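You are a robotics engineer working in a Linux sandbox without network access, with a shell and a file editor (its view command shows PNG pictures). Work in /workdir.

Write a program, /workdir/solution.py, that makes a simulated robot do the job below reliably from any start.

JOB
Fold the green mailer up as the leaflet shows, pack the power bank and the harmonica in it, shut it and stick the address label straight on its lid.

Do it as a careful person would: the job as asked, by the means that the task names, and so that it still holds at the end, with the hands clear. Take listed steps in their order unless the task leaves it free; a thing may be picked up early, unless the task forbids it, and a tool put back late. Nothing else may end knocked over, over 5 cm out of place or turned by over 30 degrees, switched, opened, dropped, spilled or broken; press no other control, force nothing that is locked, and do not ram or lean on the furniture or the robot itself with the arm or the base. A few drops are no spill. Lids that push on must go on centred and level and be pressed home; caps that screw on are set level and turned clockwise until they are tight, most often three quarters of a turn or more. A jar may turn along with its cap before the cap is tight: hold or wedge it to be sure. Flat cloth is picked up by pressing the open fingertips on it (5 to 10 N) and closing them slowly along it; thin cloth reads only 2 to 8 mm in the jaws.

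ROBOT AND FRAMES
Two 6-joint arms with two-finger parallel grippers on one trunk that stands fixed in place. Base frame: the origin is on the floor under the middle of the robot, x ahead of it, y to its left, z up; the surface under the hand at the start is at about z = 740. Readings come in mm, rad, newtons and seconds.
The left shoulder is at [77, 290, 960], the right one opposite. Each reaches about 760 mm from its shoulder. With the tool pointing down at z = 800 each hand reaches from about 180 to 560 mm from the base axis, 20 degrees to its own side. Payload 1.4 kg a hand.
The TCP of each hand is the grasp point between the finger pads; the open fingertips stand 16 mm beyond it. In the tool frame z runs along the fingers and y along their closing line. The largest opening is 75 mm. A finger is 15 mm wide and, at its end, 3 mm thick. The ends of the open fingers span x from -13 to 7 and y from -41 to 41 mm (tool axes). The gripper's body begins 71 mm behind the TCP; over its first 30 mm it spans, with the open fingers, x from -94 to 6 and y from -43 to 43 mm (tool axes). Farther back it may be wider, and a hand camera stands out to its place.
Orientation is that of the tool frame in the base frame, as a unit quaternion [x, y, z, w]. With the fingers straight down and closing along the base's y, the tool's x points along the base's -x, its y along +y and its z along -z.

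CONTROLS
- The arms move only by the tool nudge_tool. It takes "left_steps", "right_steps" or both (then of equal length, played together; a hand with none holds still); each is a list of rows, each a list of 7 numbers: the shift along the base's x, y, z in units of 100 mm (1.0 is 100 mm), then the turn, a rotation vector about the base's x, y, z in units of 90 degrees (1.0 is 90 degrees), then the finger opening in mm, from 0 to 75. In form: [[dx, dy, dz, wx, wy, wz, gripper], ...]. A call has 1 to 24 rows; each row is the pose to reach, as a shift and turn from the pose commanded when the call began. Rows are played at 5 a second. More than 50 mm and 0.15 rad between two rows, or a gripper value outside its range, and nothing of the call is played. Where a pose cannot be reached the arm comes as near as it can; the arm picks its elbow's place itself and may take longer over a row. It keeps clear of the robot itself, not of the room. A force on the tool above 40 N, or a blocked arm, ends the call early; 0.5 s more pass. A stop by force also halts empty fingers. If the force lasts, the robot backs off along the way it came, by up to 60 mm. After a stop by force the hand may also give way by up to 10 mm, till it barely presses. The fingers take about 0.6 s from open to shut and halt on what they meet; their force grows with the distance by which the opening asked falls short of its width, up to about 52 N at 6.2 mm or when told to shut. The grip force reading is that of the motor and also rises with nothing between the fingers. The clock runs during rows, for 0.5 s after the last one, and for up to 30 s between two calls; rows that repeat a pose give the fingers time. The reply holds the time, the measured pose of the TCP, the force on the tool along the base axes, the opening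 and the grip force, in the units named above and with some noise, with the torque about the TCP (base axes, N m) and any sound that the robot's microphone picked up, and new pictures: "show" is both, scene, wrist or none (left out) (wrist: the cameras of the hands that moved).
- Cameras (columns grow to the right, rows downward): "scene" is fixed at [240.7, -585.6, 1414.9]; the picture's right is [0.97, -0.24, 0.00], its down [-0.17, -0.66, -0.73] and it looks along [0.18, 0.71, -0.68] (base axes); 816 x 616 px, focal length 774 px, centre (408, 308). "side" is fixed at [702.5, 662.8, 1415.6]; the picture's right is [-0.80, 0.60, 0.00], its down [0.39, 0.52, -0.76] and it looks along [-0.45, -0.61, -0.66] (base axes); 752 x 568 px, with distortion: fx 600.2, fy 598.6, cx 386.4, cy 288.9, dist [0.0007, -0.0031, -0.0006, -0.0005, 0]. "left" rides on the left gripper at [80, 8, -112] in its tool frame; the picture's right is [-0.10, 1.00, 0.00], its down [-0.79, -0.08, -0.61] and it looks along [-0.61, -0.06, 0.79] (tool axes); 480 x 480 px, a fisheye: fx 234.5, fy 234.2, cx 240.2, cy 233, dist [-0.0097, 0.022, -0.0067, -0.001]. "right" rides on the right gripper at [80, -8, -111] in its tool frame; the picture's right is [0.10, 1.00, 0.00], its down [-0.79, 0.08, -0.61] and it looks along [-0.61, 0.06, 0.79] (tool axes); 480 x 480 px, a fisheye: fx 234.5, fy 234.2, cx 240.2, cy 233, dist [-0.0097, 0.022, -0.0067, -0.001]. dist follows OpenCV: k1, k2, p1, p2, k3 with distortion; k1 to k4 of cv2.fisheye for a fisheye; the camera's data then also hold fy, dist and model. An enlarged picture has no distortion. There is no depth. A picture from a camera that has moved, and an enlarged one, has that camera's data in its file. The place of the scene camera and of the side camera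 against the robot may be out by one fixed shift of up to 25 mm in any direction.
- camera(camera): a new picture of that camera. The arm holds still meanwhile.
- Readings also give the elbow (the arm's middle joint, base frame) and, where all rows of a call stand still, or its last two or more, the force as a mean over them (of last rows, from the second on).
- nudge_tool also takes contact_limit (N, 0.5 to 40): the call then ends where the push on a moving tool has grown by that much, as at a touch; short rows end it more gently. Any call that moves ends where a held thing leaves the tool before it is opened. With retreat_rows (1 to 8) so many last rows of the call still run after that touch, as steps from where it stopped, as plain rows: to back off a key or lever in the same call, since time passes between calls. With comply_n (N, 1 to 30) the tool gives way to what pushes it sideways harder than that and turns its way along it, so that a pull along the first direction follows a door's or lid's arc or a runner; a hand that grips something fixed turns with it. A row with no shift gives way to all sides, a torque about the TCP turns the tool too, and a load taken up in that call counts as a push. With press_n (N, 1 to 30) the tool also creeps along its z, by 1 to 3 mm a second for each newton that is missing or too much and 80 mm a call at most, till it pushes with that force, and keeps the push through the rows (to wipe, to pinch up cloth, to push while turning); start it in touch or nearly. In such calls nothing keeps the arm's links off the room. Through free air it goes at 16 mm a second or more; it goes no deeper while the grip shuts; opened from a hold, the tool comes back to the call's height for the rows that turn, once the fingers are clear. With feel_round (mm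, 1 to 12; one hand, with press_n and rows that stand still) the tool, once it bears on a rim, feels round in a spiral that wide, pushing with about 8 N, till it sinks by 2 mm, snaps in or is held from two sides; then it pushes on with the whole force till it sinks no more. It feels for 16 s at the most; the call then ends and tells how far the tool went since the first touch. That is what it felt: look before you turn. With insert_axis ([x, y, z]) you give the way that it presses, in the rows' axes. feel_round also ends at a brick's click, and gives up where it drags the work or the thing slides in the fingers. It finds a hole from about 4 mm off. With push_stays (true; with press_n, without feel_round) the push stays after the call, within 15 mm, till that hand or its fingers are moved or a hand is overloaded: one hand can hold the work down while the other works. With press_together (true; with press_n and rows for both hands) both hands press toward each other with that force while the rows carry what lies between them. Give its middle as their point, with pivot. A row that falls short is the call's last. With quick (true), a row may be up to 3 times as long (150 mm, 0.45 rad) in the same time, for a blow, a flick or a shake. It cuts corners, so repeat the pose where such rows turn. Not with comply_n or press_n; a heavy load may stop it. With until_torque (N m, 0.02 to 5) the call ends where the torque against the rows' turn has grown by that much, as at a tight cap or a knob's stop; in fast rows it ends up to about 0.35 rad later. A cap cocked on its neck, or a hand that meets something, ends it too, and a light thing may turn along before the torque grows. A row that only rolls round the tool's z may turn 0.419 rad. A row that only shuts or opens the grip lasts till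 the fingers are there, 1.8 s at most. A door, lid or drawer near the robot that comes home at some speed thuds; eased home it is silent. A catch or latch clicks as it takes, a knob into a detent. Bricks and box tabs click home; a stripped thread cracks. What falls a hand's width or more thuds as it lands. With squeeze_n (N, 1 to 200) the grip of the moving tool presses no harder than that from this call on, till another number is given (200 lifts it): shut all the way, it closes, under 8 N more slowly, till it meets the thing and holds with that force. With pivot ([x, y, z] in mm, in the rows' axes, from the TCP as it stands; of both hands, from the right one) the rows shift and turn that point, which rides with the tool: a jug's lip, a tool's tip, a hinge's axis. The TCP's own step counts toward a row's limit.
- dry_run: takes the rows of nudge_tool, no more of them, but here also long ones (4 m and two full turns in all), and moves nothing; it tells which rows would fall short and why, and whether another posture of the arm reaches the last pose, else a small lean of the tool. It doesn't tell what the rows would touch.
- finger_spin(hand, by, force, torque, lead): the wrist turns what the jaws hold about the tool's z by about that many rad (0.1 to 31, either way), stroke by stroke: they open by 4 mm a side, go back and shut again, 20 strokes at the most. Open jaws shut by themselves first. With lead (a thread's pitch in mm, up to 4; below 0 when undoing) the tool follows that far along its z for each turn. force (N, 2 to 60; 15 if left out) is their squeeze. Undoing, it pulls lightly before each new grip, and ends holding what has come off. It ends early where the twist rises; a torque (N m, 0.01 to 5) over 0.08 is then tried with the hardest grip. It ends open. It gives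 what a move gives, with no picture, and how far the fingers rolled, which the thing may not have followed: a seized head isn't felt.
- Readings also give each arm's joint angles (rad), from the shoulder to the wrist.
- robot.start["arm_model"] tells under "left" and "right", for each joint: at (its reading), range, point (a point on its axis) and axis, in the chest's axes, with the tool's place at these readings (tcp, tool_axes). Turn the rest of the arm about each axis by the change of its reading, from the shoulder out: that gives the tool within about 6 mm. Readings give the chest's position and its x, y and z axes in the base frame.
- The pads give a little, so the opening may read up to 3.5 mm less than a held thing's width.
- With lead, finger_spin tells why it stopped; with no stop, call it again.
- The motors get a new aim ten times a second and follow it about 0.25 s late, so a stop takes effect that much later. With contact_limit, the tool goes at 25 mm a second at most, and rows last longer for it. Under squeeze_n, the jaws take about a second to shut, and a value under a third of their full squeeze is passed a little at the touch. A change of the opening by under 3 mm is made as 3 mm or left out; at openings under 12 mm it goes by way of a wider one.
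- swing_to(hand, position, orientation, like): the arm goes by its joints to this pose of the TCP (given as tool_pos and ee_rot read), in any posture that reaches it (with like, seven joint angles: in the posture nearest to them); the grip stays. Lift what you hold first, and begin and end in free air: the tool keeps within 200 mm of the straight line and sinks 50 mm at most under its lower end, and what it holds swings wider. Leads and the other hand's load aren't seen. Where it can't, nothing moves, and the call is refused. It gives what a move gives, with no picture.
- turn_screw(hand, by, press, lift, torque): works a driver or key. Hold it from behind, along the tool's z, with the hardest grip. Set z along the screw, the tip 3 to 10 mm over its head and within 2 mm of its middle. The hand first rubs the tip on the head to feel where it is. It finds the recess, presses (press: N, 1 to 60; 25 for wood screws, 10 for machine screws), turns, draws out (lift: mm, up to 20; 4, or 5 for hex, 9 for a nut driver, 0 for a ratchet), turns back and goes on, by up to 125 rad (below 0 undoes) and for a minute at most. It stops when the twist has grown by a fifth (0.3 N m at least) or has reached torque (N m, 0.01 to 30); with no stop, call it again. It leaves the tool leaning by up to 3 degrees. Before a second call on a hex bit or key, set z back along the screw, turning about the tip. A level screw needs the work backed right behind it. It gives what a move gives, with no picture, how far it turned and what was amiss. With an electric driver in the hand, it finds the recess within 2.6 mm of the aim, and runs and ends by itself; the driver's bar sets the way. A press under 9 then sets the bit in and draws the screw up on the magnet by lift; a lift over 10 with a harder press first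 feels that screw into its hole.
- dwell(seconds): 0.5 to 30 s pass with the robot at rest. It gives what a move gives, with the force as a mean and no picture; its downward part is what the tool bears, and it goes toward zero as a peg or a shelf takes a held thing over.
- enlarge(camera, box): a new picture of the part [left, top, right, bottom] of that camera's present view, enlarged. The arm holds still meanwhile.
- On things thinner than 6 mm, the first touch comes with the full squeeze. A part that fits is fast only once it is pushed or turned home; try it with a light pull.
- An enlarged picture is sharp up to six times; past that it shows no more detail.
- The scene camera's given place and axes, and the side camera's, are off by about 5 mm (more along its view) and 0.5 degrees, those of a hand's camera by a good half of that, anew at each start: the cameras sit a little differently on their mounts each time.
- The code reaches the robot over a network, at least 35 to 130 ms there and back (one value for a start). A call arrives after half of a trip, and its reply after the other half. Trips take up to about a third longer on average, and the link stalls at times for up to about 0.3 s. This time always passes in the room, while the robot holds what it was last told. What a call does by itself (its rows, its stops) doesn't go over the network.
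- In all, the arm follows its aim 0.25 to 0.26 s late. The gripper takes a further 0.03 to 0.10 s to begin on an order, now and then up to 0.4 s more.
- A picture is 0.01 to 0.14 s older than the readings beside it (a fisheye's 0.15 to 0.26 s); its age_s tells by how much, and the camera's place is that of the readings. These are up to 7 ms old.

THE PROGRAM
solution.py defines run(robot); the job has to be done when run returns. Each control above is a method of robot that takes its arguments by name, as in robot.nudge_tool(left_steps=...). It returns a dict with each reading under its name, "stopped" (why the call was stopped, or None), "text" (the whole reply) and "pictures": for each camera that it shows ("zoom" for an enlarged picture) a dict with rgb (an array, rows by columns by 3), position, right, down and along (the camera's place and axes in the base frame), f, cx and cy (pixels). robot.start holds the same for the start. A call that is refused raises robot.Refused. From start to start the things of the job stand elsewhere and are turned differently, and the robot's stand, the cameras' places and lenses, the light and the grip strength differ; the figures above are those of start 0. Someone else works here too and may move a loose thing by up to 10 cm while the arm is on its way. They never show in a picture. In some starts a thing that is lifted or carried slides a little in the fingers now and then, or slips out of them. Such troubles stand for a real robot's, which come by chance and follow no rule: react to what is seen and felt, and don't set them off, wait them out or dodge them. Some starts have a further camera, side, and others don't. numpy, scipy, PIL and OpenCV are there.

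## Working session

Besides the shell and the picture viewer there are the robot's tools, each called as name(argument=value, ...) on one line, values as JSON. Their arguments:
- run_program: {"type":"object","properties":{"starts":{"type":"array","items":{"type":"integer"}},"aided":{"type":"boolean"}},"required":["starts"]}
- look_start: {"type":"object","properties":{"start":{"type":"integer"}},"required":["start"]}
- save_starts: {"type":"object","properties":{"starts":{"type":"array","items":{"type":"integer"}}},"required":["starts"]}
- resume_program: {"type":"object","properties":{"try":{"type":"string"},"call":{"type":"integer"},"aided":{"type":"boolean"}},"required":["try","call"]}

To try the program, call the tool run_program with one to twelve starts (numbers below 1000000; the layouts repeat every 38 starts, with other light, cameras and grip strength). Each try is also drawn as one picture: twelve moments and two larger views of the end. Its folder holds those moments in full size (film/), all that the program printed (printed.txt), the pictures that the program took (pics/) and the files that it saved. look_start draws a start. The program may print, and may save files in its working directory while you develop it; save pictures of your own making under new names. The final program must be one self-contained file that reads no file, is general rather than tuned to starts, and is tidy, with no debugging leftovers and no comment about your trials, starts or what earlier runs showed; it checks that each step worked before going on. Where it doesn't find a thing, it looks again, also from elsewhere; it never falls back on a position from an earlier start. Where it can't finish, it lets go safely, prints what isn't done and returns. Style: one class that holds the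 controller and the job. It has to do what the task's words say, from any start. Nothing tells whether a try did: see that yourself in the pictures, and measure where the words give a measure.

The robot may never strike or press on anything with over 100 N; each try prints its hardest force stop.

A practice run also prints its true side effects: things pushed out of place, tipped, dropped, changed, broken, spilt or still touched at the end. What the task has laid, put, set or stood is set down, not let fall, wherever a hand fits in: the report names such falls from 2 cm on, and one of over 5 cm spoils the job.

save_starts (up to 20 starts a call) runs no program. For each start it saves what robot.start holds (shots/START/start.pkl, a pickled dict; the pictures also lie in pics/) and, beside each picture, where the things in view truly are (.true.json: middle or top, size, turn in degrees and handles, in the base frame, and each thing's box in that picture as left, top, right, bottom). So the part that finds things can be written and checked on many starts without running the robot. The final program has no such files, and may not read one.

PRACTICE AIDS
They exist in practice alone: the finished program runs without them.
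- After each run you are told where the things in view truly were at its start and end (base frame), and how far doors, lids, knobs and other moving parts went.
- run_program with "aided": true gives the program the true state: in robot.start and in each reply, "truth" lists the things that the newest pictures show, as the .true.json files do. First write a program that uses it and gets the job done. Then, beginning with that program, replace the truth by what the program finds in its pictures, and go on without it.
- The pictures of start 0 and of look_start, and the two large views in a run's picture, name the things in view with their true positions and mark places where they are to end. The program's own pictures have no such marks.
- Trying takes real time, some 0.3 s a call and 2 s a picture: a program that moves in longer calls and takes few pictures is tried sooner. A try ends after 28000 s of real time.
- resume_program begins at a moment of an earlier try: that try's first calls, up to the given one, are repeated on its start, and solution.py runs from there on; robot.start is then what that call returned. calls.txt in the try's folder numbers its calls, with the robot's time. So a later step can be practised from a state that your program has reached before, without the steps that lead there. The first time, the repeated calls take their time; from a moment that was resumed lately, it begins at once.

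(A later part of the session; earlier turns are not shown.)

View /workdir/view/a.png

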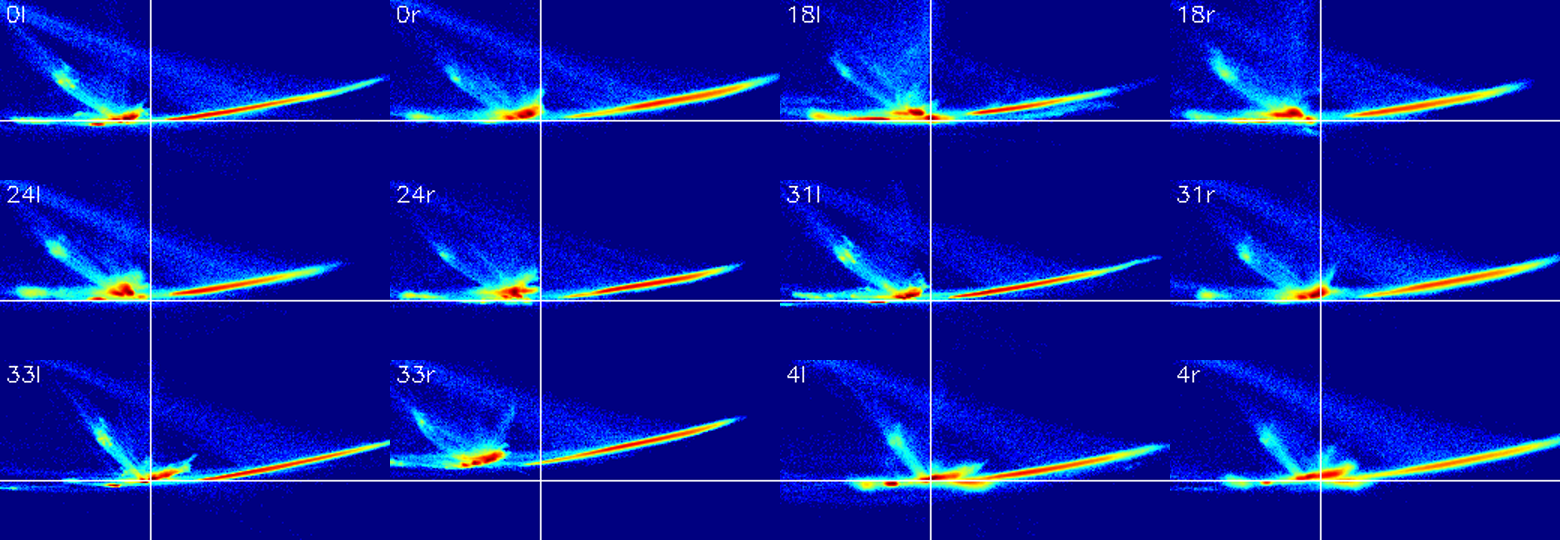

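```bash
cd /workdir; ls; wc -l dev/*.py; cat dev/core.py
```

```text
dev
pics
runs
shots
solution.py
start0
view
    27 dev/cam.py
   617 dev/core.py
    99 dev/devtools.py
    51 dev/flat.py
   647 dev/job.py
    38 dev/kin.py
    29 dev/l1.py
    12 dev/l2.py
    18 dev/lay.py
     3 dev/leaf.py
     9 dev/m1.py
    54 dev/mock.py
    17 dev/mont.py
    11 dev/o1.py
    25 dev/o2.py
    57 dev/opt.py
    16 dev/s1.py
    30 dev/s2.py
    11 dev/s3.py
    11 dev/summ.py
     7 dev/t1.py
    20 dev/t10.py
    18 dev/t11.py
    17 dev/t12.py
    16 dev/t13.py
    18 dev/t2.py
    16 dev/t3.py
    28 dev/t4.py
    33 dev/t5.py
    22 dev/t6.py
    35 dev/t7.py
    18 dev/t8.py
    16 dev/t9.py
  2046 total
"""Folds the green mailer, packs it, shuts it and labels it."""
import functools
import re

import cv2
import numpy as np
from scipy.ndimage import map_coordinates
from scipy.spatial.transform import Rotation

LOG = []
HANDS = ("left", "right")
DEG = np.pi / 180
UP = np.array([0.0, 0.0, 1.0])
TABLE = 740.0
CARD = 3.0
JOINTS = [0, 1, 3, 4, 5, 6]
TIP = np.array([1.0, 0.0, 16.0])

CELL = 4.0
GRID = np.dstack(np.meshgrid(np.arange(0, 1000, CELL), np.arange(-900, 800, CELL), indexing="ij"))
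WIDEST = 62 * DEG

# An arm's errors: joint zeros, backlash, sag, shift and turn of its foot, shift and turn of its camera.
ARM_MEAN = np.r_[0, 0, 0.7, 0, 0, 0, 0.15, 0.1, 0.03, 0.15, 0.13, 0.18, 0.05, -0.27, 0.85, 0.35,
                 0, 0, -1.5, 0, -0.75, 0, np.zeros(6)]
ARM_SPREAD = np.r_[0.6, 1, 1, 3.5, 2, 2.5, [0.04] * 6, 0.04, 0.08, 0.25, 0.25,
                   14, 8, 5, 0.7, 0.6, 0.3, 3, 3, 3, 0.25, 0.25, 0.25]
FRICTION = np.array([0.33, 1.35, 0.9, 1.15, 1.05, 0.88]) * DEG
STIFFNESS = np.array([80.0, 80.0, 80.0, 10.0, 10.0, 10.0]) * 1000


def mirrored(points):
    return [(-x, y) for x, y in points[::-1]]


def blank_panels():
    """The flat blank: name -> (parent, point on the hinge, hinge axis, outline, numbers of the cut edges)."""
    notch = [(5, -108.7), (8.7, -112.5), (10, -117.8), (99.9, -117.8), (99.9, -58.9)]
    tuck = [(88, 231.2), (88, 266), (84.3, 275.7), (78, 282.6), (67, 286.3)]
    panels = {
        "base": (None, (0, 0), (1, 0), [(103.3, -58.9), (103.3, 58.9), (-103.3, 58.9), (-103.3, -58.9)], []),
        "front": ("base", (0, -58.9), (-1, 0), mirrored(notch) + [(0, -107.5)] + notch, [1, 8]),
        "back": ("base", (0, 58.9), (1, 0), [(99.9, 58.9), (99.9, 116.7), (-99.9, 116.7), (-99.9, 58.9)], []),
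        "lid": ("back", (0, 116.7), (1, 0), [(92.1, 116.7), (92.1, 231.2), (-92.1, 231.2), (-92.1, 116.7)], []),
        "tuck": ("lid", (0, 231.2), (1, 0), tuck + mirrored(tuck), range(9)),
    }
    ear = [(99.9, 62.7), (153, 62.7), (156.2, 66), (156.2, 99.7), (132, 113.6), (99.9, 116.1)]
    wing = [(92.1, 120), (101, 122.7), (112.6, 129.8), (123.2, 140), (133.4, 154.2), (142.1, 170.5),
            (142.1, 209.8), (92.1, 227.8)]
    sides = {
        "front ear": ("front", 99.9, [(x, -y) for x, y in ear[::-1]], range(5)),
        "back ear": ("back", 99.9, ear, range(5)),
        "outer": ("base", 103.3, [(103.3, -61), (161.2, -61), (161.2, 61), (103.3, 61)], [0, 2]),
        "top": ("outer", 161.2, [(161.2, -57.3), (168.1, -57), (168.1, 57), (161.2, 57.3)], []),
        "inner": ("top", 168.1, [(168.1, -57), (226.1, -53.7), (226.1, 53.7), (168.1, 57)], range(3)),
        "wing": ("lid", 92.1, wing, range(7)),
    }
    for side, sign in (("right", 1), ("left", -1)):
        for name, (parent, x, outline, cut) in sides.items():
            parent = f"{side} {parent}" if parent in sides else parent
            if sign < 0:
                outline, cut = mirrored(outline), [len(outline) - 2 - k for k in cut]
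            panels[f"{side} {name}"] = (parent, (sign * x, 0), (0, -sign), outline, cut)
    return {name: (parent, np.array([*point, 0.0]), np.array([*axis, 0.0]), np.array(outline, float), list(cut))
            for name, (parent, point, axis, outline, cut) in panels.items()}


PANELS = blank_panels()
NAMES = list(PANELS)
ARM_AT = {"left": slice(0, 28), "right": slice(28, 56)}
BOX_AT = slice(56, 59)
FOLD_AT = {name: 58 + k for k, name in enumerate(NAMES) if k}
STATES = 58 + len(NAMES)


class Unfinished(Exception):
    """A step that could not be done."""


def unit(v):
    v = np.asarray(v, float)
    return v / np.maximum(np.linalg.norm(v, axis=-1, keepdims=True), 1e-12)


def skew(v):
    return np.array([[0, -v[2], v[1]], [v[2], 0, -v[0]], [-v[1], v[0], 0]])


def turn(vector):
    angle = np.sqrt(np.dot(vector, vector))
    if angle < 1e-12:
        return np.eye(3)
    k = skew(np.asarray(vector) / angle)
    return np.eye(3) + np.sin(angle) * k + (1 - np.cos(angle)) * k @ k


def turn_of(matrix):
    return cv2.Rodrigues(np.ascontiguousarray(matrix))[0].ravel()


def frame(position=(0, 0, 0), axes=np.eye(3)):
    t = np.eye(4)
    t[:3, :3], t[:3, 3] = axes, position
    return t


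def hinge(point, vector):
    r = turn(vector)
    return frame(point - r @ point, r)


def inverse(t):
    return frame(-t[:3, :3].T @ t[:3, 3], t[:3, :3].T)


def apply(t, points):
    return np.asarray(points, float) @ t[:3, :3].T + t[:3, 3]


def blend(a, b, share):
    """The pose that lies the given share of the way from a to b."""
    return frame(a[:3, 3] + share * (b[:3, 3] - a[:3, 3]), turn(share * turn_of(b[:3, :3] @ a[:3, :3].T)) @ a[:3, :3])


def hold_at(point, heading, lean_x=0.0, lean_y=0.0):
    """A fingertip pose: the camera side faces the heading, and the wrist leans toward +x and +y (degrees)."""
    c, s = np.cos(heading * DEG), np.sin(heading * DEG)
    down = np.array([[c, s, 0], [s, -c, 0], [0, 0, -1.0]])
    return frame(point, turn(np.array([-lean_y, lean_x, 0]) * DEG) @ down)


def project(lens, local):
    """Pixels (centres at whole numbers) of points given in the camera's axes."""
    x, y, z = local[..., 0], local[..., 1], local[..., 2]
    if lens.get("model") == "fisheye":
        radius = np.hypot(x, y) + 1e-9
        angle = np.arctan2(radius, z)
        scale = angle * np.polyval([*lens["dist"][::-1], 1], angle ** 2) / radius
    else:
        scale = 1 / np.maximum(z, 1e-3)
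    return np.stack([lens["cx"] + lens["f"] * scale * x, lens["cy"] + lens.get("fy", lens["f"]) * scale * y], -1) - 0.5


def sample(image, pixels):
    return map_coordinates(image, [pixels[..., 1], pixels[..., 0]], order=1, mode="constant", cval=np.nan)


def inside(outline, points):
    a, b = outline, np.roll(outline, -1, 0)
    x, y = points[..., 0, None], points[..., 1, None]
    rise = np.where(b[:, 1] == a[:, 1], 1e-9, b[:, 1] - a[:, 1])
    crossed = ((a[:, 1] > y) != (b[:, 1] > y)) & (x < a[:, 0] + (y - a[:, 1]) * (b[:, 0] - a[:, 0]) / rise)
    return crossed.sum(-1) % 2 == 1


@functools.lru_cache(maxsize=None)
def hand_balls(opening):
    """Balls (x, y, z, radius) that cover a gripper, its wrist and its camera, in the fingertips' frame."""
    balls = []
    for depth in (2, 7, 13, 20, 28, 36, 45, 54, 62):
        back = np.interp(depth, [0, 7, 29, 50, 63, 70], [-6, -12, -32, -52, -72, -95])
        half = np.interp(depth, [0, 6, 26, 70], [2.5, 3, 7, 27]) / 2
        for x in np.linspace(back + half, 6 - half, int((6 - back) / max(2 * half, 8)) + 2):
            balls += [(x, side * (opening / 2 + half), -depth, half) for side in (-1, 1)]
    wide = max(46, opening / 2 + 27) - 10
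    balls += [(x, y, -depth, 10) for x in np.linspace(-85, -4, 6) for y in np.linspace(-wide, wide, 7) for depth in (81, 95)]
    balls += [(-45, 0, -depth, 31) for depth in (125, 150, 175)]
    balls += [(x, 0, -136, 8) for x in range(-5, 75, 13)] + [(85, 0, -136, 23)]
    return np.array(balls)


def block_gaps(block, balls):
    """How far each ball is from a block (pose, half sizes), and the direction away from it."""
    pose, half = block
    local = apply(inverse(pose), balls[:, :3])
    over = abs(local) - half
    outside = np.maximum(over, 0) + 1e-6 * (over == over.max(1, keepdims=True))
    gaps = np.linalg.norm(outside, axis=1) + np.minimum(over.max(1), 0) - balls[:, 3]
    return gaps, unit(outside * np.sign(local)) @ pose[:3, :3].T


def panel_gaps(frames, name, balls):
    """How far each ball is from a panel."""
    local, a = apply(inverse(frames[name]), balls[:, :3]), PANELS[name][3]
    side = np.roll(a, -1, 0) - a
    offset = local[:, None, :2] - a
    share = np.clip((offset * side).sum(2) / (side ** 2).sum(1), 0, 1)
< truncated lines 271-442 >
...and: self.aims(hand, tracks[hand]) for hand in hands}
        rows = self.spaced([dict(zip(hands, row)) for row in zip(*planned.values())])
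        rows += rows[-1:] * rest
        for first in range(0, len(rows), 24):
            if not self.send(rows[first:first + 24], options):
                return False
        for hand in hands:
            self.goal[hand] = tracks[hand][-1][0]
            if free:
                self.learn_lag(hand)
        return True

    def spaced(self, rows):
        """The rows, with more put in wherever a step would be too long."""
        result, last = [], dict(self.aim)
        for row in rows:
            parts = 1
            for hand in row:
                a, b = self.chain(hand, last[hand])[0], self.chain(hand, row[hand][0])[0]
                parts = max(parts, np.linalg.norm(b[:3, 3] - a[:3, 3]) / 42,
                            np.linalg.norm(turn_of(b[:3, :3] @ a[:3, :3].T)) / 0.13)
            for share in np.linspace(0, 1, int(np.ceil(parts)) + 1)[1:]:
                result.append({hand: (last[hand] + share * (row[hand][0] - last[hand]), *row[hand][1:]) for hand in row})
            last = {hand: row[hand][0] for hand in row}
        return result

    def send(self, rows, options):
        steps = {}
        for hand in rows[0]:
            start, steps[f"{hand}_steps"] = self.command[hand], []
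            for row in rows:
                pose = self.chain(hand, row[hand][0])[0]
                step = np.r_[(pose[:3, 3] - start[:3, 3]) / 100, turn_of(pose[:3, :3] @ start[:3, :3].T) / (np.pi / 2)]
                steps[f"{hand}_steps"].append([*map(float, step), float(row[hand][2])])
        reply = self.note(self.robot.nudge_tool(**steps, **options))
        for hand in rows[0]:
            self.aim[hand], self.way[hand], self.grip[hand] = rows[-1][hand]
            self.command[hand] = self.chain(hand, self.aim[hand])[0]
        LOG.append({h: (self.aim[h].copy(), self.joints[h].copy(), reply[h + "_contact_force"], reply[h + "_ft_torque"]) for h in HANDS})
        short = [hand for hand in HANDS if reply["stopped"] or f"{hand} hand out of reach" in reply["text"]]
        if short:
            print("NOTE", reply["t"], [line[:130] for line in reply["text"].split("\n") if "row" in line], LOG[-2:][0]["right"][2], reply["right_contact_force"])
        meant = {hand: (self.aim[hand], self.way[hand], self.grip[hand]) for hand in HANDS}
        for hand in short:
            self.command[hand], self.aim[hand] = self.read_tool(hand), self.joints[hand]
        if "left the tool" in (reply["stopped"] or ""):
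            done = min(int(re.search(r"row (\d+)", reply["stopped"])[1]), len(rows) - 1)
            rest = self.spaced([{**meant, **row} for row in rows[done:]])
            return all(self.send(rest[first:first + 24], options) for first in range(0, len(rest), 24))
        for hand in short:
            self.goal[hand] = self.tip(hand)
        if reply["stopped"]:
            raise Unfinished("a hand met something")
        return not short

    def track(self, hand, poses, step, opening=None, push=None):
        """Even steps from the hand's last goal through the given poses."""
        opening = self.grip[hand] if opening is None else opening
        result, last = [], self.goal[hand]
        for pose in poses:
            count = max(np.linalg.norm(pose[:3, 3] - last[:3, 3]) / step,
                        np.linalg.norm(turn_of(pose[:3, :3] @ last[:3, :3].T)) / min(0.12, step / 100), 1)
            result += [(blend(last, pose, s), opening, push) for s in np.linspace(0, 1, int(np.ceil(count)) + 1)[1:]]
            last = pose
        return result

    def move(self, hand, *poses, step=25.0, opening=None, push=None, free=True, rest=1, **options):
        return self.play({hand: self.track(hand, poses, step, opening, push)}, free and push is None, rest, **options)

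    def settle(self, hand, within=1.0):
        """Corrects what is left of the way to the goal."""
        for _ in range(3):
            if np.linalg.norm(self.tip(hand)[:3, 3] - self.goal[hand][:3, 3]) < within:
                break
            self.move(hand, self.goal[hand])

    def swing(self, hand, tip):
        """Goes to a pose in free air by the joints, which also makes the commanded pose known."""
        q, _ = self.motors_for(hand, tip, self.joints[hand])
        pose = self.chain(hand, q)[0]
        before = self.joints[hand]
        self.note(self.robot.swing_to(hand=hand, position=pose[:3, 3].tolist(), like=np.insert(q, 2, 0).tolist(),
                                      orientation=Rotation.from_matrix(pose[:3, :3]).as_quat().tolist()))
        self.command[hand], self.aim[hand], self.goal[hand] = pose, q, tip
        self.way[hand] = np.clip((self.joints[hand] - before) / (0.1 * DEG), -1, 1)

    # ---- pictures

    def view_of(self, hand, picture):
        rgb = picture["rgb"].astype(np.float32)
        axes = Rotation.from_matrix(np.stack([picture["right"], picture["down"], picture["along"]], 1)).as_matrix()
        soft = cv2.GaussianBlur(rgb, (0, 0), 0.7)
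        red, green, blue = cv2.split(soft)
        return dict(hand=hand, lens={k: v for k, v in picture.items() if k != "rgb"}, rgb=rgb,
                    read=frame(picture["position"], axes), joints=self.joints[hand], way=self.way[hand],
                    green=green - red, light=soft.mean(2),
                    card=((green - red > 0.2 * (green + red + 10)) & (green > 0.95 * blue)).astype(np.float32))

    def look(self, hand):
        return self.view_of(hand, self.robot.camera(camera=hand)["pictures"][hand])

    def camera_pose(self, view, state):
        c = state[ARM_AT[view["hand"]]]
        fix = self.correction(view["hand"], view["joints"], view["way"], state)
        return fix @ view["read"] @ frame(c[22:25], turn(c[25:] * DEG))

    def camera_slopes(self, view, state):
        """How the camera shifts and turns (world axes) with each of its arm's errors."""
        hand, camera = view["hand"], self.camera_pose(view, state)
        _, points, axes = self.chain(hand, view["joints"] + self.joint_errors(hand, view["joints"], view["way"], state))
        place = camera[:3, 3]
        joints = np.vstack([np.cross(axes, place - apply(self.foot(hand, state), points)).T, axes.T]) * DEG
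        foot = np.block([[np.eye(3), -skew(place - points[0]) * DEG], [np.zeros((3, 3)), np.eye(3) * DEG]])
        mount = np.kron(np.diag([1, DEG]), camera[:3, :3])
        return np.hstack([joints, -joints * view["way"], joints[:, 1:5] * self.weight_torques(hand, view["joints"]),
                          foot, mount])

    # ---- the mailer's model

    def box(self, state=None):
        """The mailer's frame: under the middle of its base, x to its right side, y toward its lid."""
        x, y, yaw = (self.state if state is None else state)[BOX_AT]
        return frame([x, y, TABLE], turn(yaw * DEG * UP))

    def fold(self, name):
        return self.state[FOLD_AT[name]]

    def panel_frames(self, state):
        frames = {"base": self.box(state) @ frame(UP * CARD / 2)}
        for name, (parent, point, axis, _, _) in PANELS.items():
            if parent:
                frames[name] = frames[parent] @ hinge(point, axis * state[FOLD_AT[name]] * DEG)
        return frames

    def edge_points(self, frames, eye):
        """Points on the rims of the faces that the eye sees: place, outward direction, edge direction, panel."""
        result = []
        for k, (name, (_, _, _, outline, cut)) in enumerate(PANELS.items()):
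            t = frames[name]
            face = np.sign(apply(inverse(t), eye)[2]) * CARD / 2
            for e in cut:
                a, b = outline[e], outline[e + 1]
                length = np.linalg.norm(b - a)
                if length < 8:
                    continue
                count, along = max(1, int((length - 4) / 5)), (b - a) / length
                for s in 2 + (length - 4) * (np.arange(count) + 0.5) / count:
                    result.append(np.r_[apply(t, [*(a + s * along), face]), t[:3, :2] @ [along[1], -along[0]],
                                        t[:3, :2] @ along, k])
        result = np.array(result)
        return result[:, :3], result[:, 3:6], result[:, 6:9], result[:, 9].astype(int)

    def hidden(self, frames, eye, points, owners):
        result = np.zeros(len(points), bool)
        for k, name in enumerate(NAMES):
            back = inverse(frames[name])
            a, b = apply(back, eye), apply(back, points)
            share = a[2] / np.where(a[2] == b[:, 2], 1e-9, a[2] - b[:, 2])
            near = (share > 0) & (share < 1) & (owners != k)
            result[near] |= inside(PANELS[name][3], (a + share[near, None] * (b[near] - a))[:, :2])
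        return result

    def find_edges(self, view, camera, frames, reach):
        """Seeks the mailer's edges within reach (pixels) of where they are expected."""
        eye, back = camera[:3, 3], inverse(camera)
        points, outward, along, owners = self.edge_points(frames, eye)
        pixel = project(view["lens"], apply(back, points))
        tangent = unit(project(view["lens"], apply(back, points + along)) - pixel)
        normal = np.stack([tangent[:, 1], -tangent[:, 0]], 1)
        normal *= np.sign(((project(view["lens"], apply(back, points + outward)) - pixel) * normal).sum(1))[:, None]
        offsets = np.arange(-reach - 1, reach + 1.01, 0.5)
        profile = sample(view["green"], pixel[:, None] + offsets[:, None] * normal[:, None])
        drop = np.nan_to_num(profile[:, :-2] - profile[:, 2:])
        best = np.argmax(drop[:, 1:-1] * (1 - 0.3 * abs(offsets[2:-2]) / reach), 1) + 1
        a, b, c = (drop[np.arange(len(points)), best + k] for k in (-1, 0, 1))
        offset = offsets[best + 1] + 0.5 * np.clip(0.5 * (a - c) / np.minimum(a - 2 * b + c, -1e-6), -1, 1) - 0.2
        found = pixel + offset[:, None] * normal
        good = (b > 7) & (b >= np.maximum(a, c)) & (sample(view["card"], found - 2.5 * normal) > 0.5)
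        good &= sample(view["light"], found + 3 * normal) > 45
        good &= ~self.hidden(frames, eye, points, owners)
        good &= ~self.hidden(frames, eye, points + 3 * outward, owners) & ~self.covered(frames, points + 3 * outward, owners)
        return points[good], owners[good], found[good], normal[good]

    def covered(self, frames, points, owners):
        result = np.zeros(len(points), bool)
        for k, name in enumerate(NAMES):
            local = apply(inverse(frames[name]), points)
            result |= (owners != k) & (abs(local[:, 2]) < 3) & inside(PANELS[name][3], local[:, :2])
        return result

    def point_slopes(self, frames, points, owners):
        """How points of the panels move with the mailer's place and folds."""
        slopes = np.zeros((len(points), 3, STATES))
        slopes[:, 0, 56] = slopes[:, 1, 57] = 1
        slopes[:, :, 58] = np.cross(UP, points - frames["base"][:3, 3]) * DEG
        for k in np.unique(owners):
            name, mine = NAMES[k], owners == k
            while name != "base":
                parent, point, axis, _, _ = PANELS[name]
                t = frames[name]
                slopes[mine, :, FOLD_AT[name]] = np.cross(t[:3, :3] @ axis, points[mine] - apply(t, point)) * DEG
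                name = parent
        return slopes

    def absorb(self, view, reaches=(8, 5, 3, 2.5, 2.5), guess=None):
        """Fits the estimate of the arm and the mailer to a picture. Returns the number of edge points that fit."""
        prior = np.r_[self.state, np.zeros(6)]
        information = np.zeros((STATES + 6, STATES + 6))
        information[:STATES, :STATES] = np.linalg.inv(self.spread)
        information[STATES:, STATES:] = np.diag(1 / np.array([0.5, 0.5, 0.5, 0.1 * DEG, 0.1 * DEG, 0.1 * DEG]) ** 2)
        x = np.r_[self.state if guess is None else guess, np.zeros(6)]

        def camera_at(x):
            camera = self.camera_pose(view, x)
            return frame(camera[:3, 3] + x[-6:-3], turn(x[-3:]) @ camera[:3, :3])

        for reach in reaches:
            frames = self.panel_frames(x)
            points, owners, found, normal = self.find_edges(view, camera_at(x), frames, reach)
            if len(points) < 8:
                return 0
            flat = np.array([apply(inverse(frames[NAMES[k]]), p) for p, k in zip(points, owners)])
            for _ in range(3):
                frames, camera = self.panel_frames(x), camera_at(x)
                stack = np.array([frames[name] for name in NAMES])[owners]
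                points = np.einsum("nij,nj->ni", stack[:, :3, :3], flat) + stack[:, :3, 3]
                misses = [((project(view["lens"], apply(inverse(camera), points + d)) - found) * normal).sum(1)
                          for d in np.vstack([np.zeros(3), np.eye(3) * 0.1])]
                miss, pull = misses[0], (np.array(misses[1:]) - misses[0]).T / 0.1
                by_camera = -np.hstack([pull, np.cross(points - camera[:3, 3], pull)])
                slopes = np.hstack([np.einsum("ni,nis->ns", pull, self.point_slopes(frames, points, owners)), by_camera])
                slopes[:, ARM_AT[view["hand"]]] = by_camera @ self.camera_slopes(view, x)
                weight = 1 / (1 + (miss / max(0.5, reach / 5)) ** 2) / max(0.7, reach / 5) ** 2
                total = information + (slopes.T * weight) @ slopes
                x -= np.linalg.solve(total, (slopes.T * weight) @ miss + information @ (x - prior))
        self.state, self.spread = x[:STATES], np.linalg.inv(total)[:STATES, :STATES]
        view["camera"], view["edges"] = camera_at(x), (found, miss, owners)
        return int((abs(miss) < 1).sum())

    def from_above(self, view, image, height=TABLE):
        """An image of the view, as it lies on the map's grid at a height."""
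        local = apply(inverse(self.camera_pose(view, self.state)), np.dstack([GRID, np.full(GRID.shape[:2], height)]))
        seen = local[..., 2] > np.cos(WIDEST) * np.linalg.norm(local, axis=-1)
        return np.where(seen, sample(image, project(view["lens"], local)), np.nan)

    def match_blank(self, view):
        """Where the flat blank fits a picture best, and the share of it that is seen there."""
        evidence = np.where(view["card"] > 0, 1, -(view["light"] > 60).astype(np.float32))
        evidence = np.nan_to_num(self.from_above(view, evidence)).astype(np.float32)
        best, radius = (0, None), int(310 / CELL)
        for yaw in range(-180, 180, 4):
            shape = np.zeros((2 * radius + 1, 2 * radius + 1), np.float32)
            for panel in PANELS.values():
                outline = panel[3] @ turn(yaw * DEG * UP)[:2, :2].T / CELL + radius
                cv2.fillPoly(shape, [np.round(outline[:, ::-1]).astype(np.int32)], 1)
            score = cv2.filter2D(evidence, -1, shape / shape.sum(), borderType=cv2.BORDER_CONSTANT)
            if score.max() > best[0]:
                best = score.max(), [*GRID[np.unravel_index(score.argmax(), score.shape)], yaw]
        return best
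```

```bash
cd /workdir; sed -n 196,385p dev/core.py
```

```text
        self.robot = robot
        self.reply = robot.start
        self.model, self.joints, self.command, self.aim, self.way = {}, {}, {}, {}, {}
        self.lag, self.lag_spread, self.grip, self.goal, self.mount = {}, {}, {}, {}, {}
        self.obstacles = {}
        chest = np.array(robot.start["chest position"])
        for hand in HANDS:
            m = robot.start["arm_model"][hand]
            axes = Rotation.from_matrix(np.array(m["tool_axes"]).T).as_matrix()
            self.model[hand] = dict(at=np.array(m["at"])[JOINTS], range=np.array(m["range"])[JOINTS],
                                    point=np.array(m["point"])[JOINTS] + chest, axis=unit(m["axis"])[JOINTS],
                                    tool=frame(np.array(m["tcp"]) + chest, axes))
            self.way[hand] = np.zeros(6)
            self.lag[hand] = np.stack([np.zeros(6), FRICTION], 1)
            self.lag_spread[hand] = np.array([np.diag([0.3 * f, 0.3 * f]) ** 2 for f in FRICTION])
            self.grip[hand] = robot.start[f"{hand}_opening"]
        self.state = np.r_[ARM_MEAN, ARM_MEAN, np.zeros(STATES - 56)]
        self.spread = np.diag(np.r_[ARM_SPREAD, ARM_SPREAD, 30, 30, 8, np.full(STATES - 59, 0.05)] ** 2)
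        self.note(robot.start)
        for hand in HANDS:
            self.command[hand], self.aim[hand] = self.read_tool(hand), self.joints[hand]
            self.goal[hand] = self.tip(hand)

    # ---- the arms

    def chain(self, hand, q):
        """The tool's pose at these joint angles, and each joint's point and axis."""
        m, t = self.model[hand], np.eye(4)
        points, axes = np.empty((6, 3)), np.empty((6, 3))
        for j in range(6):
            points[j], axes[j] = apply(t, m["point"][j]), t[:3, :3] @ m["axis"][j]
            t = t @ hinge(m["point"][j], m["axis"][j] * (q[j] - m["at"][j]))
        return t @ m["tool"], points, axes

    def solve(self, hand, tip, seed, limits):
        """Joint angles within limits for a fingertip pose, its place before its lean, and how far they miss it."""
        q = np.clip(seed, *limits.T)
        weight = np.array([1, 1, 1, 35, 35, 35.0])
        for _ in range(50):
            t, points, axes = self.chain(hand, q)
            place = apply(t, TIP)
            error = np.r_[tip[:3, 3] - place, turn_of(tip[:3, :3] @ t[:3, :3].T)] * weight
            jacobian = np.vstack([np.cross(axes, place - points).T, axes.T]) * weight[:, None]
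            for _ in range(2):
                step = np.linalg.solve(jacobian.T @ jacobian + 9 * np.eye(6), jacobian.T @ error)
                stuck = ((q <= limits[:, 0]) & (step < 0)) | ((q >= limits[:, 1]) & (step > 0))
                if not stuck.any():
                    break
                jacobian[:, stuck] = 0
            if abs(step).max() < 1e-4:
                break
            q = np.clip(q + step * min(1, 0.3 / abs(step).max()), *limits.T)
        return q, np.linalg.norm(error)

    def weight_torques(self, hand, q):
        tool, points, axes = self.chain(hand, q)
        places = np.array([(points[1] + points[2]) / 2, (points[2] + points[3]) / 2, points[4],
                           apply(tool, [-44, 0, -120])])
        weights = np.outer([1.2, 1.0, 0.7, 0.7], -9.81 * UP)
        return np.array([np.cross(places[j:] - points[j + 1], weights[j:]).sum(0) @ axes[j + 1]
                         for j in range(4)]) / 1000

    def joint_errors(self, hand, q, way, state):
        c = state[ARM_AT[hand]]
        return (c[:6] - c[6:12] * way + np.r_[0, c[12:16] * self.weight_torques(hand, q), 0]) * DEG

    def foot(self, hand, state):
        c = state[ARM_AT[hand]]
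        return frame(c[16:19]) @ hinge(self.model[hand]["point"][0], c[19:22] * DEG)

    def correction(self, hand, q, way, state):
        """What takes a pose as read to where it truly is."""
        true = self.chain(hand, q + self.joint_errors(hand, q, way, state))[0]
        return self.foot(hand, state) @ true @ inverse(self.chain(hand, q)[0])

    def read_tool(self, hand):
        return frame(self.reply[f"{hand}_tool_pos"], Rotation.from_quat(self.reply[f"{hand}_ee_rot"]).as_matrix())

    def tip(self, hand):
        """The true pose of the fingertips' end."""
        fix = self.correction(hand, self.joints[hand], self.way[hand], self.state)
        return fix @ self.read_tool(hand) @ frame(TIP)

    def motors_for(self, hand, tip, seed):
        """The joint readings at which the fingertips truly have this pose, and by how much they miss it."""
        errors = self.joint_errors(hand, seed, 0, self.state)
        limits = self.model[hand]["range"] + errors[:, None] + [0.05, -0.05]
        target = inverse(self.foot(hand, self.state)) @ tip
        q, miss = self.solve(hand, target, seed + errors, limits)
        if miss > 5:
            q, miss = min((q, miss), self.solve(hand, target, np.r_[q[0], 0.3, 1.9, 0, 1.57, 0], limits), key=lambda found: found[1])
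        return q - self.joint_errors(hand, q - errors, 0, self.state), miss

    def arm_balls(self, hand, q, opening):
        """Balls that cover the hand and the forearm at these joint readings."""
        tool, points, _ = self.chain(hand, q + self.joint_errors(hand, q, 0, self.state))
        foot, balls = self.foot(hand, self.state), hand_balls(round(opening)).copy()
        balls[:, :3] = apply(foot @ tool @ frame(TIP), balls[:, :3])
        links = [points[4] + s * (points[3] - points[4]) for s in (0, 0.5)]
        links += [points[3] + s * (points[2] - points[3]) for s in np.linspace(0, 1, 7)]
        return np.vstack([balls, np.c_[apply(foot, links), np.full(len(links), 45.0)]])

    def blocks(self, hand):
        """What a hand has to keep clear of, each with its margin: the robot's own platform and the things seen."""
        return [(self.foot(hand, self.state) @ frame([-40, 0, 700]), np.array([214, 900, 206.0])), *self.obstacles.values()]

    def leaned_clear(self, hand, pose, opening):
        """The pose, leaned about the fingertips as far as it takes to clear the blocks."""
        shape = hand_balls(round(opening))
        shape, blocks = shape[shape[:, 2] < -40], self.blocks(hand)
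        for _ in range(16):
            balls = np.c_[apply(pose, shape[:, :3]), shape[:, 3]]
            gaps, away = min((block_gaps(block, balls) for block in blocks), key=lambda result: result[0].min())
            k = gaps.argmin()
            if gaps[k] > -0.5:
                return pose
            lever = np.cross(balls[k, :3] - pose[:3, 3], away[k])
            pose = frame(pose[:3, 3], turn(unit(lever) * min(-gaps[k] / np.linalg.norm(lever), 1.5 * DEG)) @ pose[:3, :3])
        if gaps[k] < -6:
            raise Unfinished(f"the {hand} hand has no room at {np.round(pose[:3, 3])}")
        return pose

    def note(self, reply):
        if "left_tool_pos" in reply:
            self.reply = reply
            for line in reply.get("text", "").split("\n"):
                if line.startswith("heard"):
                    self.clicks = getattr(self, "clicks", 0) + line.count("click")
                    print("SOUND", reply["t"], line[:90])
            for hand in HANDS:
                self.joints[hand] = np.array(reply[f"{hand}_joint angles"])[JOINTS]
        return reply

    def learn_lag(self, hand):
        """Updates how far each joint rests behind its aim, from a move through free air."""
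        for j in np.nonzero(abs(self.way[hand]) > 0.99)[0]:
            row = np.array([1, self.way[hand][j]])
            spread = self.lag_spread[hand][j] + np.diag([0.08, 0.04]) ** 2 * FRICTION[j] ** 2
            gain = spread @ row / (row @ spread @ row + (0.15 * FRICTION[j]) ** 2)
            surprise = self.aim[hand][j] - self.joints[hand][j] - row @ self.lag[hand][j]
            self.lag[hand][j] += gain * np.clip(surprise, -FRICTION[j], FRICTION[j])
            self.lag_spread[hand][j] = spread - np.outer(gain, row @ spread)

    def aims(self, hand, track):
        """The motors' aims and ways along a track of (fingertip pose, opening, push), with friction made up for."""
        q, way, result = self.joints[hand], self.way[hand], []
        limits = self.model[hand]["range"]
        for pose, opening, push in track:
            new, miss = self.motors_for(hand, self.leaned_clear(hand, pose, opening), q)
            if miss > 10:
                raise Unfinished(f"the {hand} hand cannot reach {np.round(pose[:3, 3])}")
            way = np.clip(way + (new - q) / (0.1 * DEG), -1, 1)
            q = new
            aim = q + self.lag[hand][:, 0] + (self.lag[hand][:, 1] + self.state[ARM_AT[hand]][6:12] * DEG) * way
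            if push is not None:
                tool, points, axes = self.chain(hand, q)
                aim = aim + np.cross(axes, apply(tool, TIP) - points) @ push / STIFFNESS
            result.append((np.clip(aim, limits[:, 0] + 0.01, limits[:, 1] - 0.01), way, opening))
        return result

    def play(self, tracks, free=True, rest=1, **options):
        """Plays tracks of equal length for one or both hands."""
        hands = list(tracks)
        planned = {hand: self.aims(hand, tracks[hand]) for hand in hands}
        rows = self.spaced([dict(zip(hands, row)) for row in zip(*planned.values())])
        rows += rows[-1:] * rest
        for first in range(0, len(rows), 24):
            if not self.send(rows[first:first + 24], options):
                return False
        for hand in hands:
            self.goal[hand] = tracks[hand][-1][0]
            if free:
                self.learn_lag(hand)
        return True

    def spaced(self, rows):
        """The rows, with more put in wherever a step would be too long."""
        result, last = [], dict(self.aim)
        for row in rows:
            parts = 1
            for hand in row:
                a, b = self.chain(hand, last[hand])[0], self.chain(hand, row[hand][0])[0]
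                parts = max(parts, np.linalg.norm(b[:3, 3] - a[:3, 3]) / 42,
                            np.linalg.norm(turn_of(b[:3, :3] @ a[:3, :3].T)) / 0.13)
            for share in np.linspace(0, 1, int(np.ceil(parts)) + 1)[1:]:
                result.append({hand: (last[hand] + share * (row[hand][0] - last[hand]), *row[hand][1:]) for hand in row})
            last = {hand: row[hand][0] for hand in row}
        return result

    def send(self, rows, options):
```

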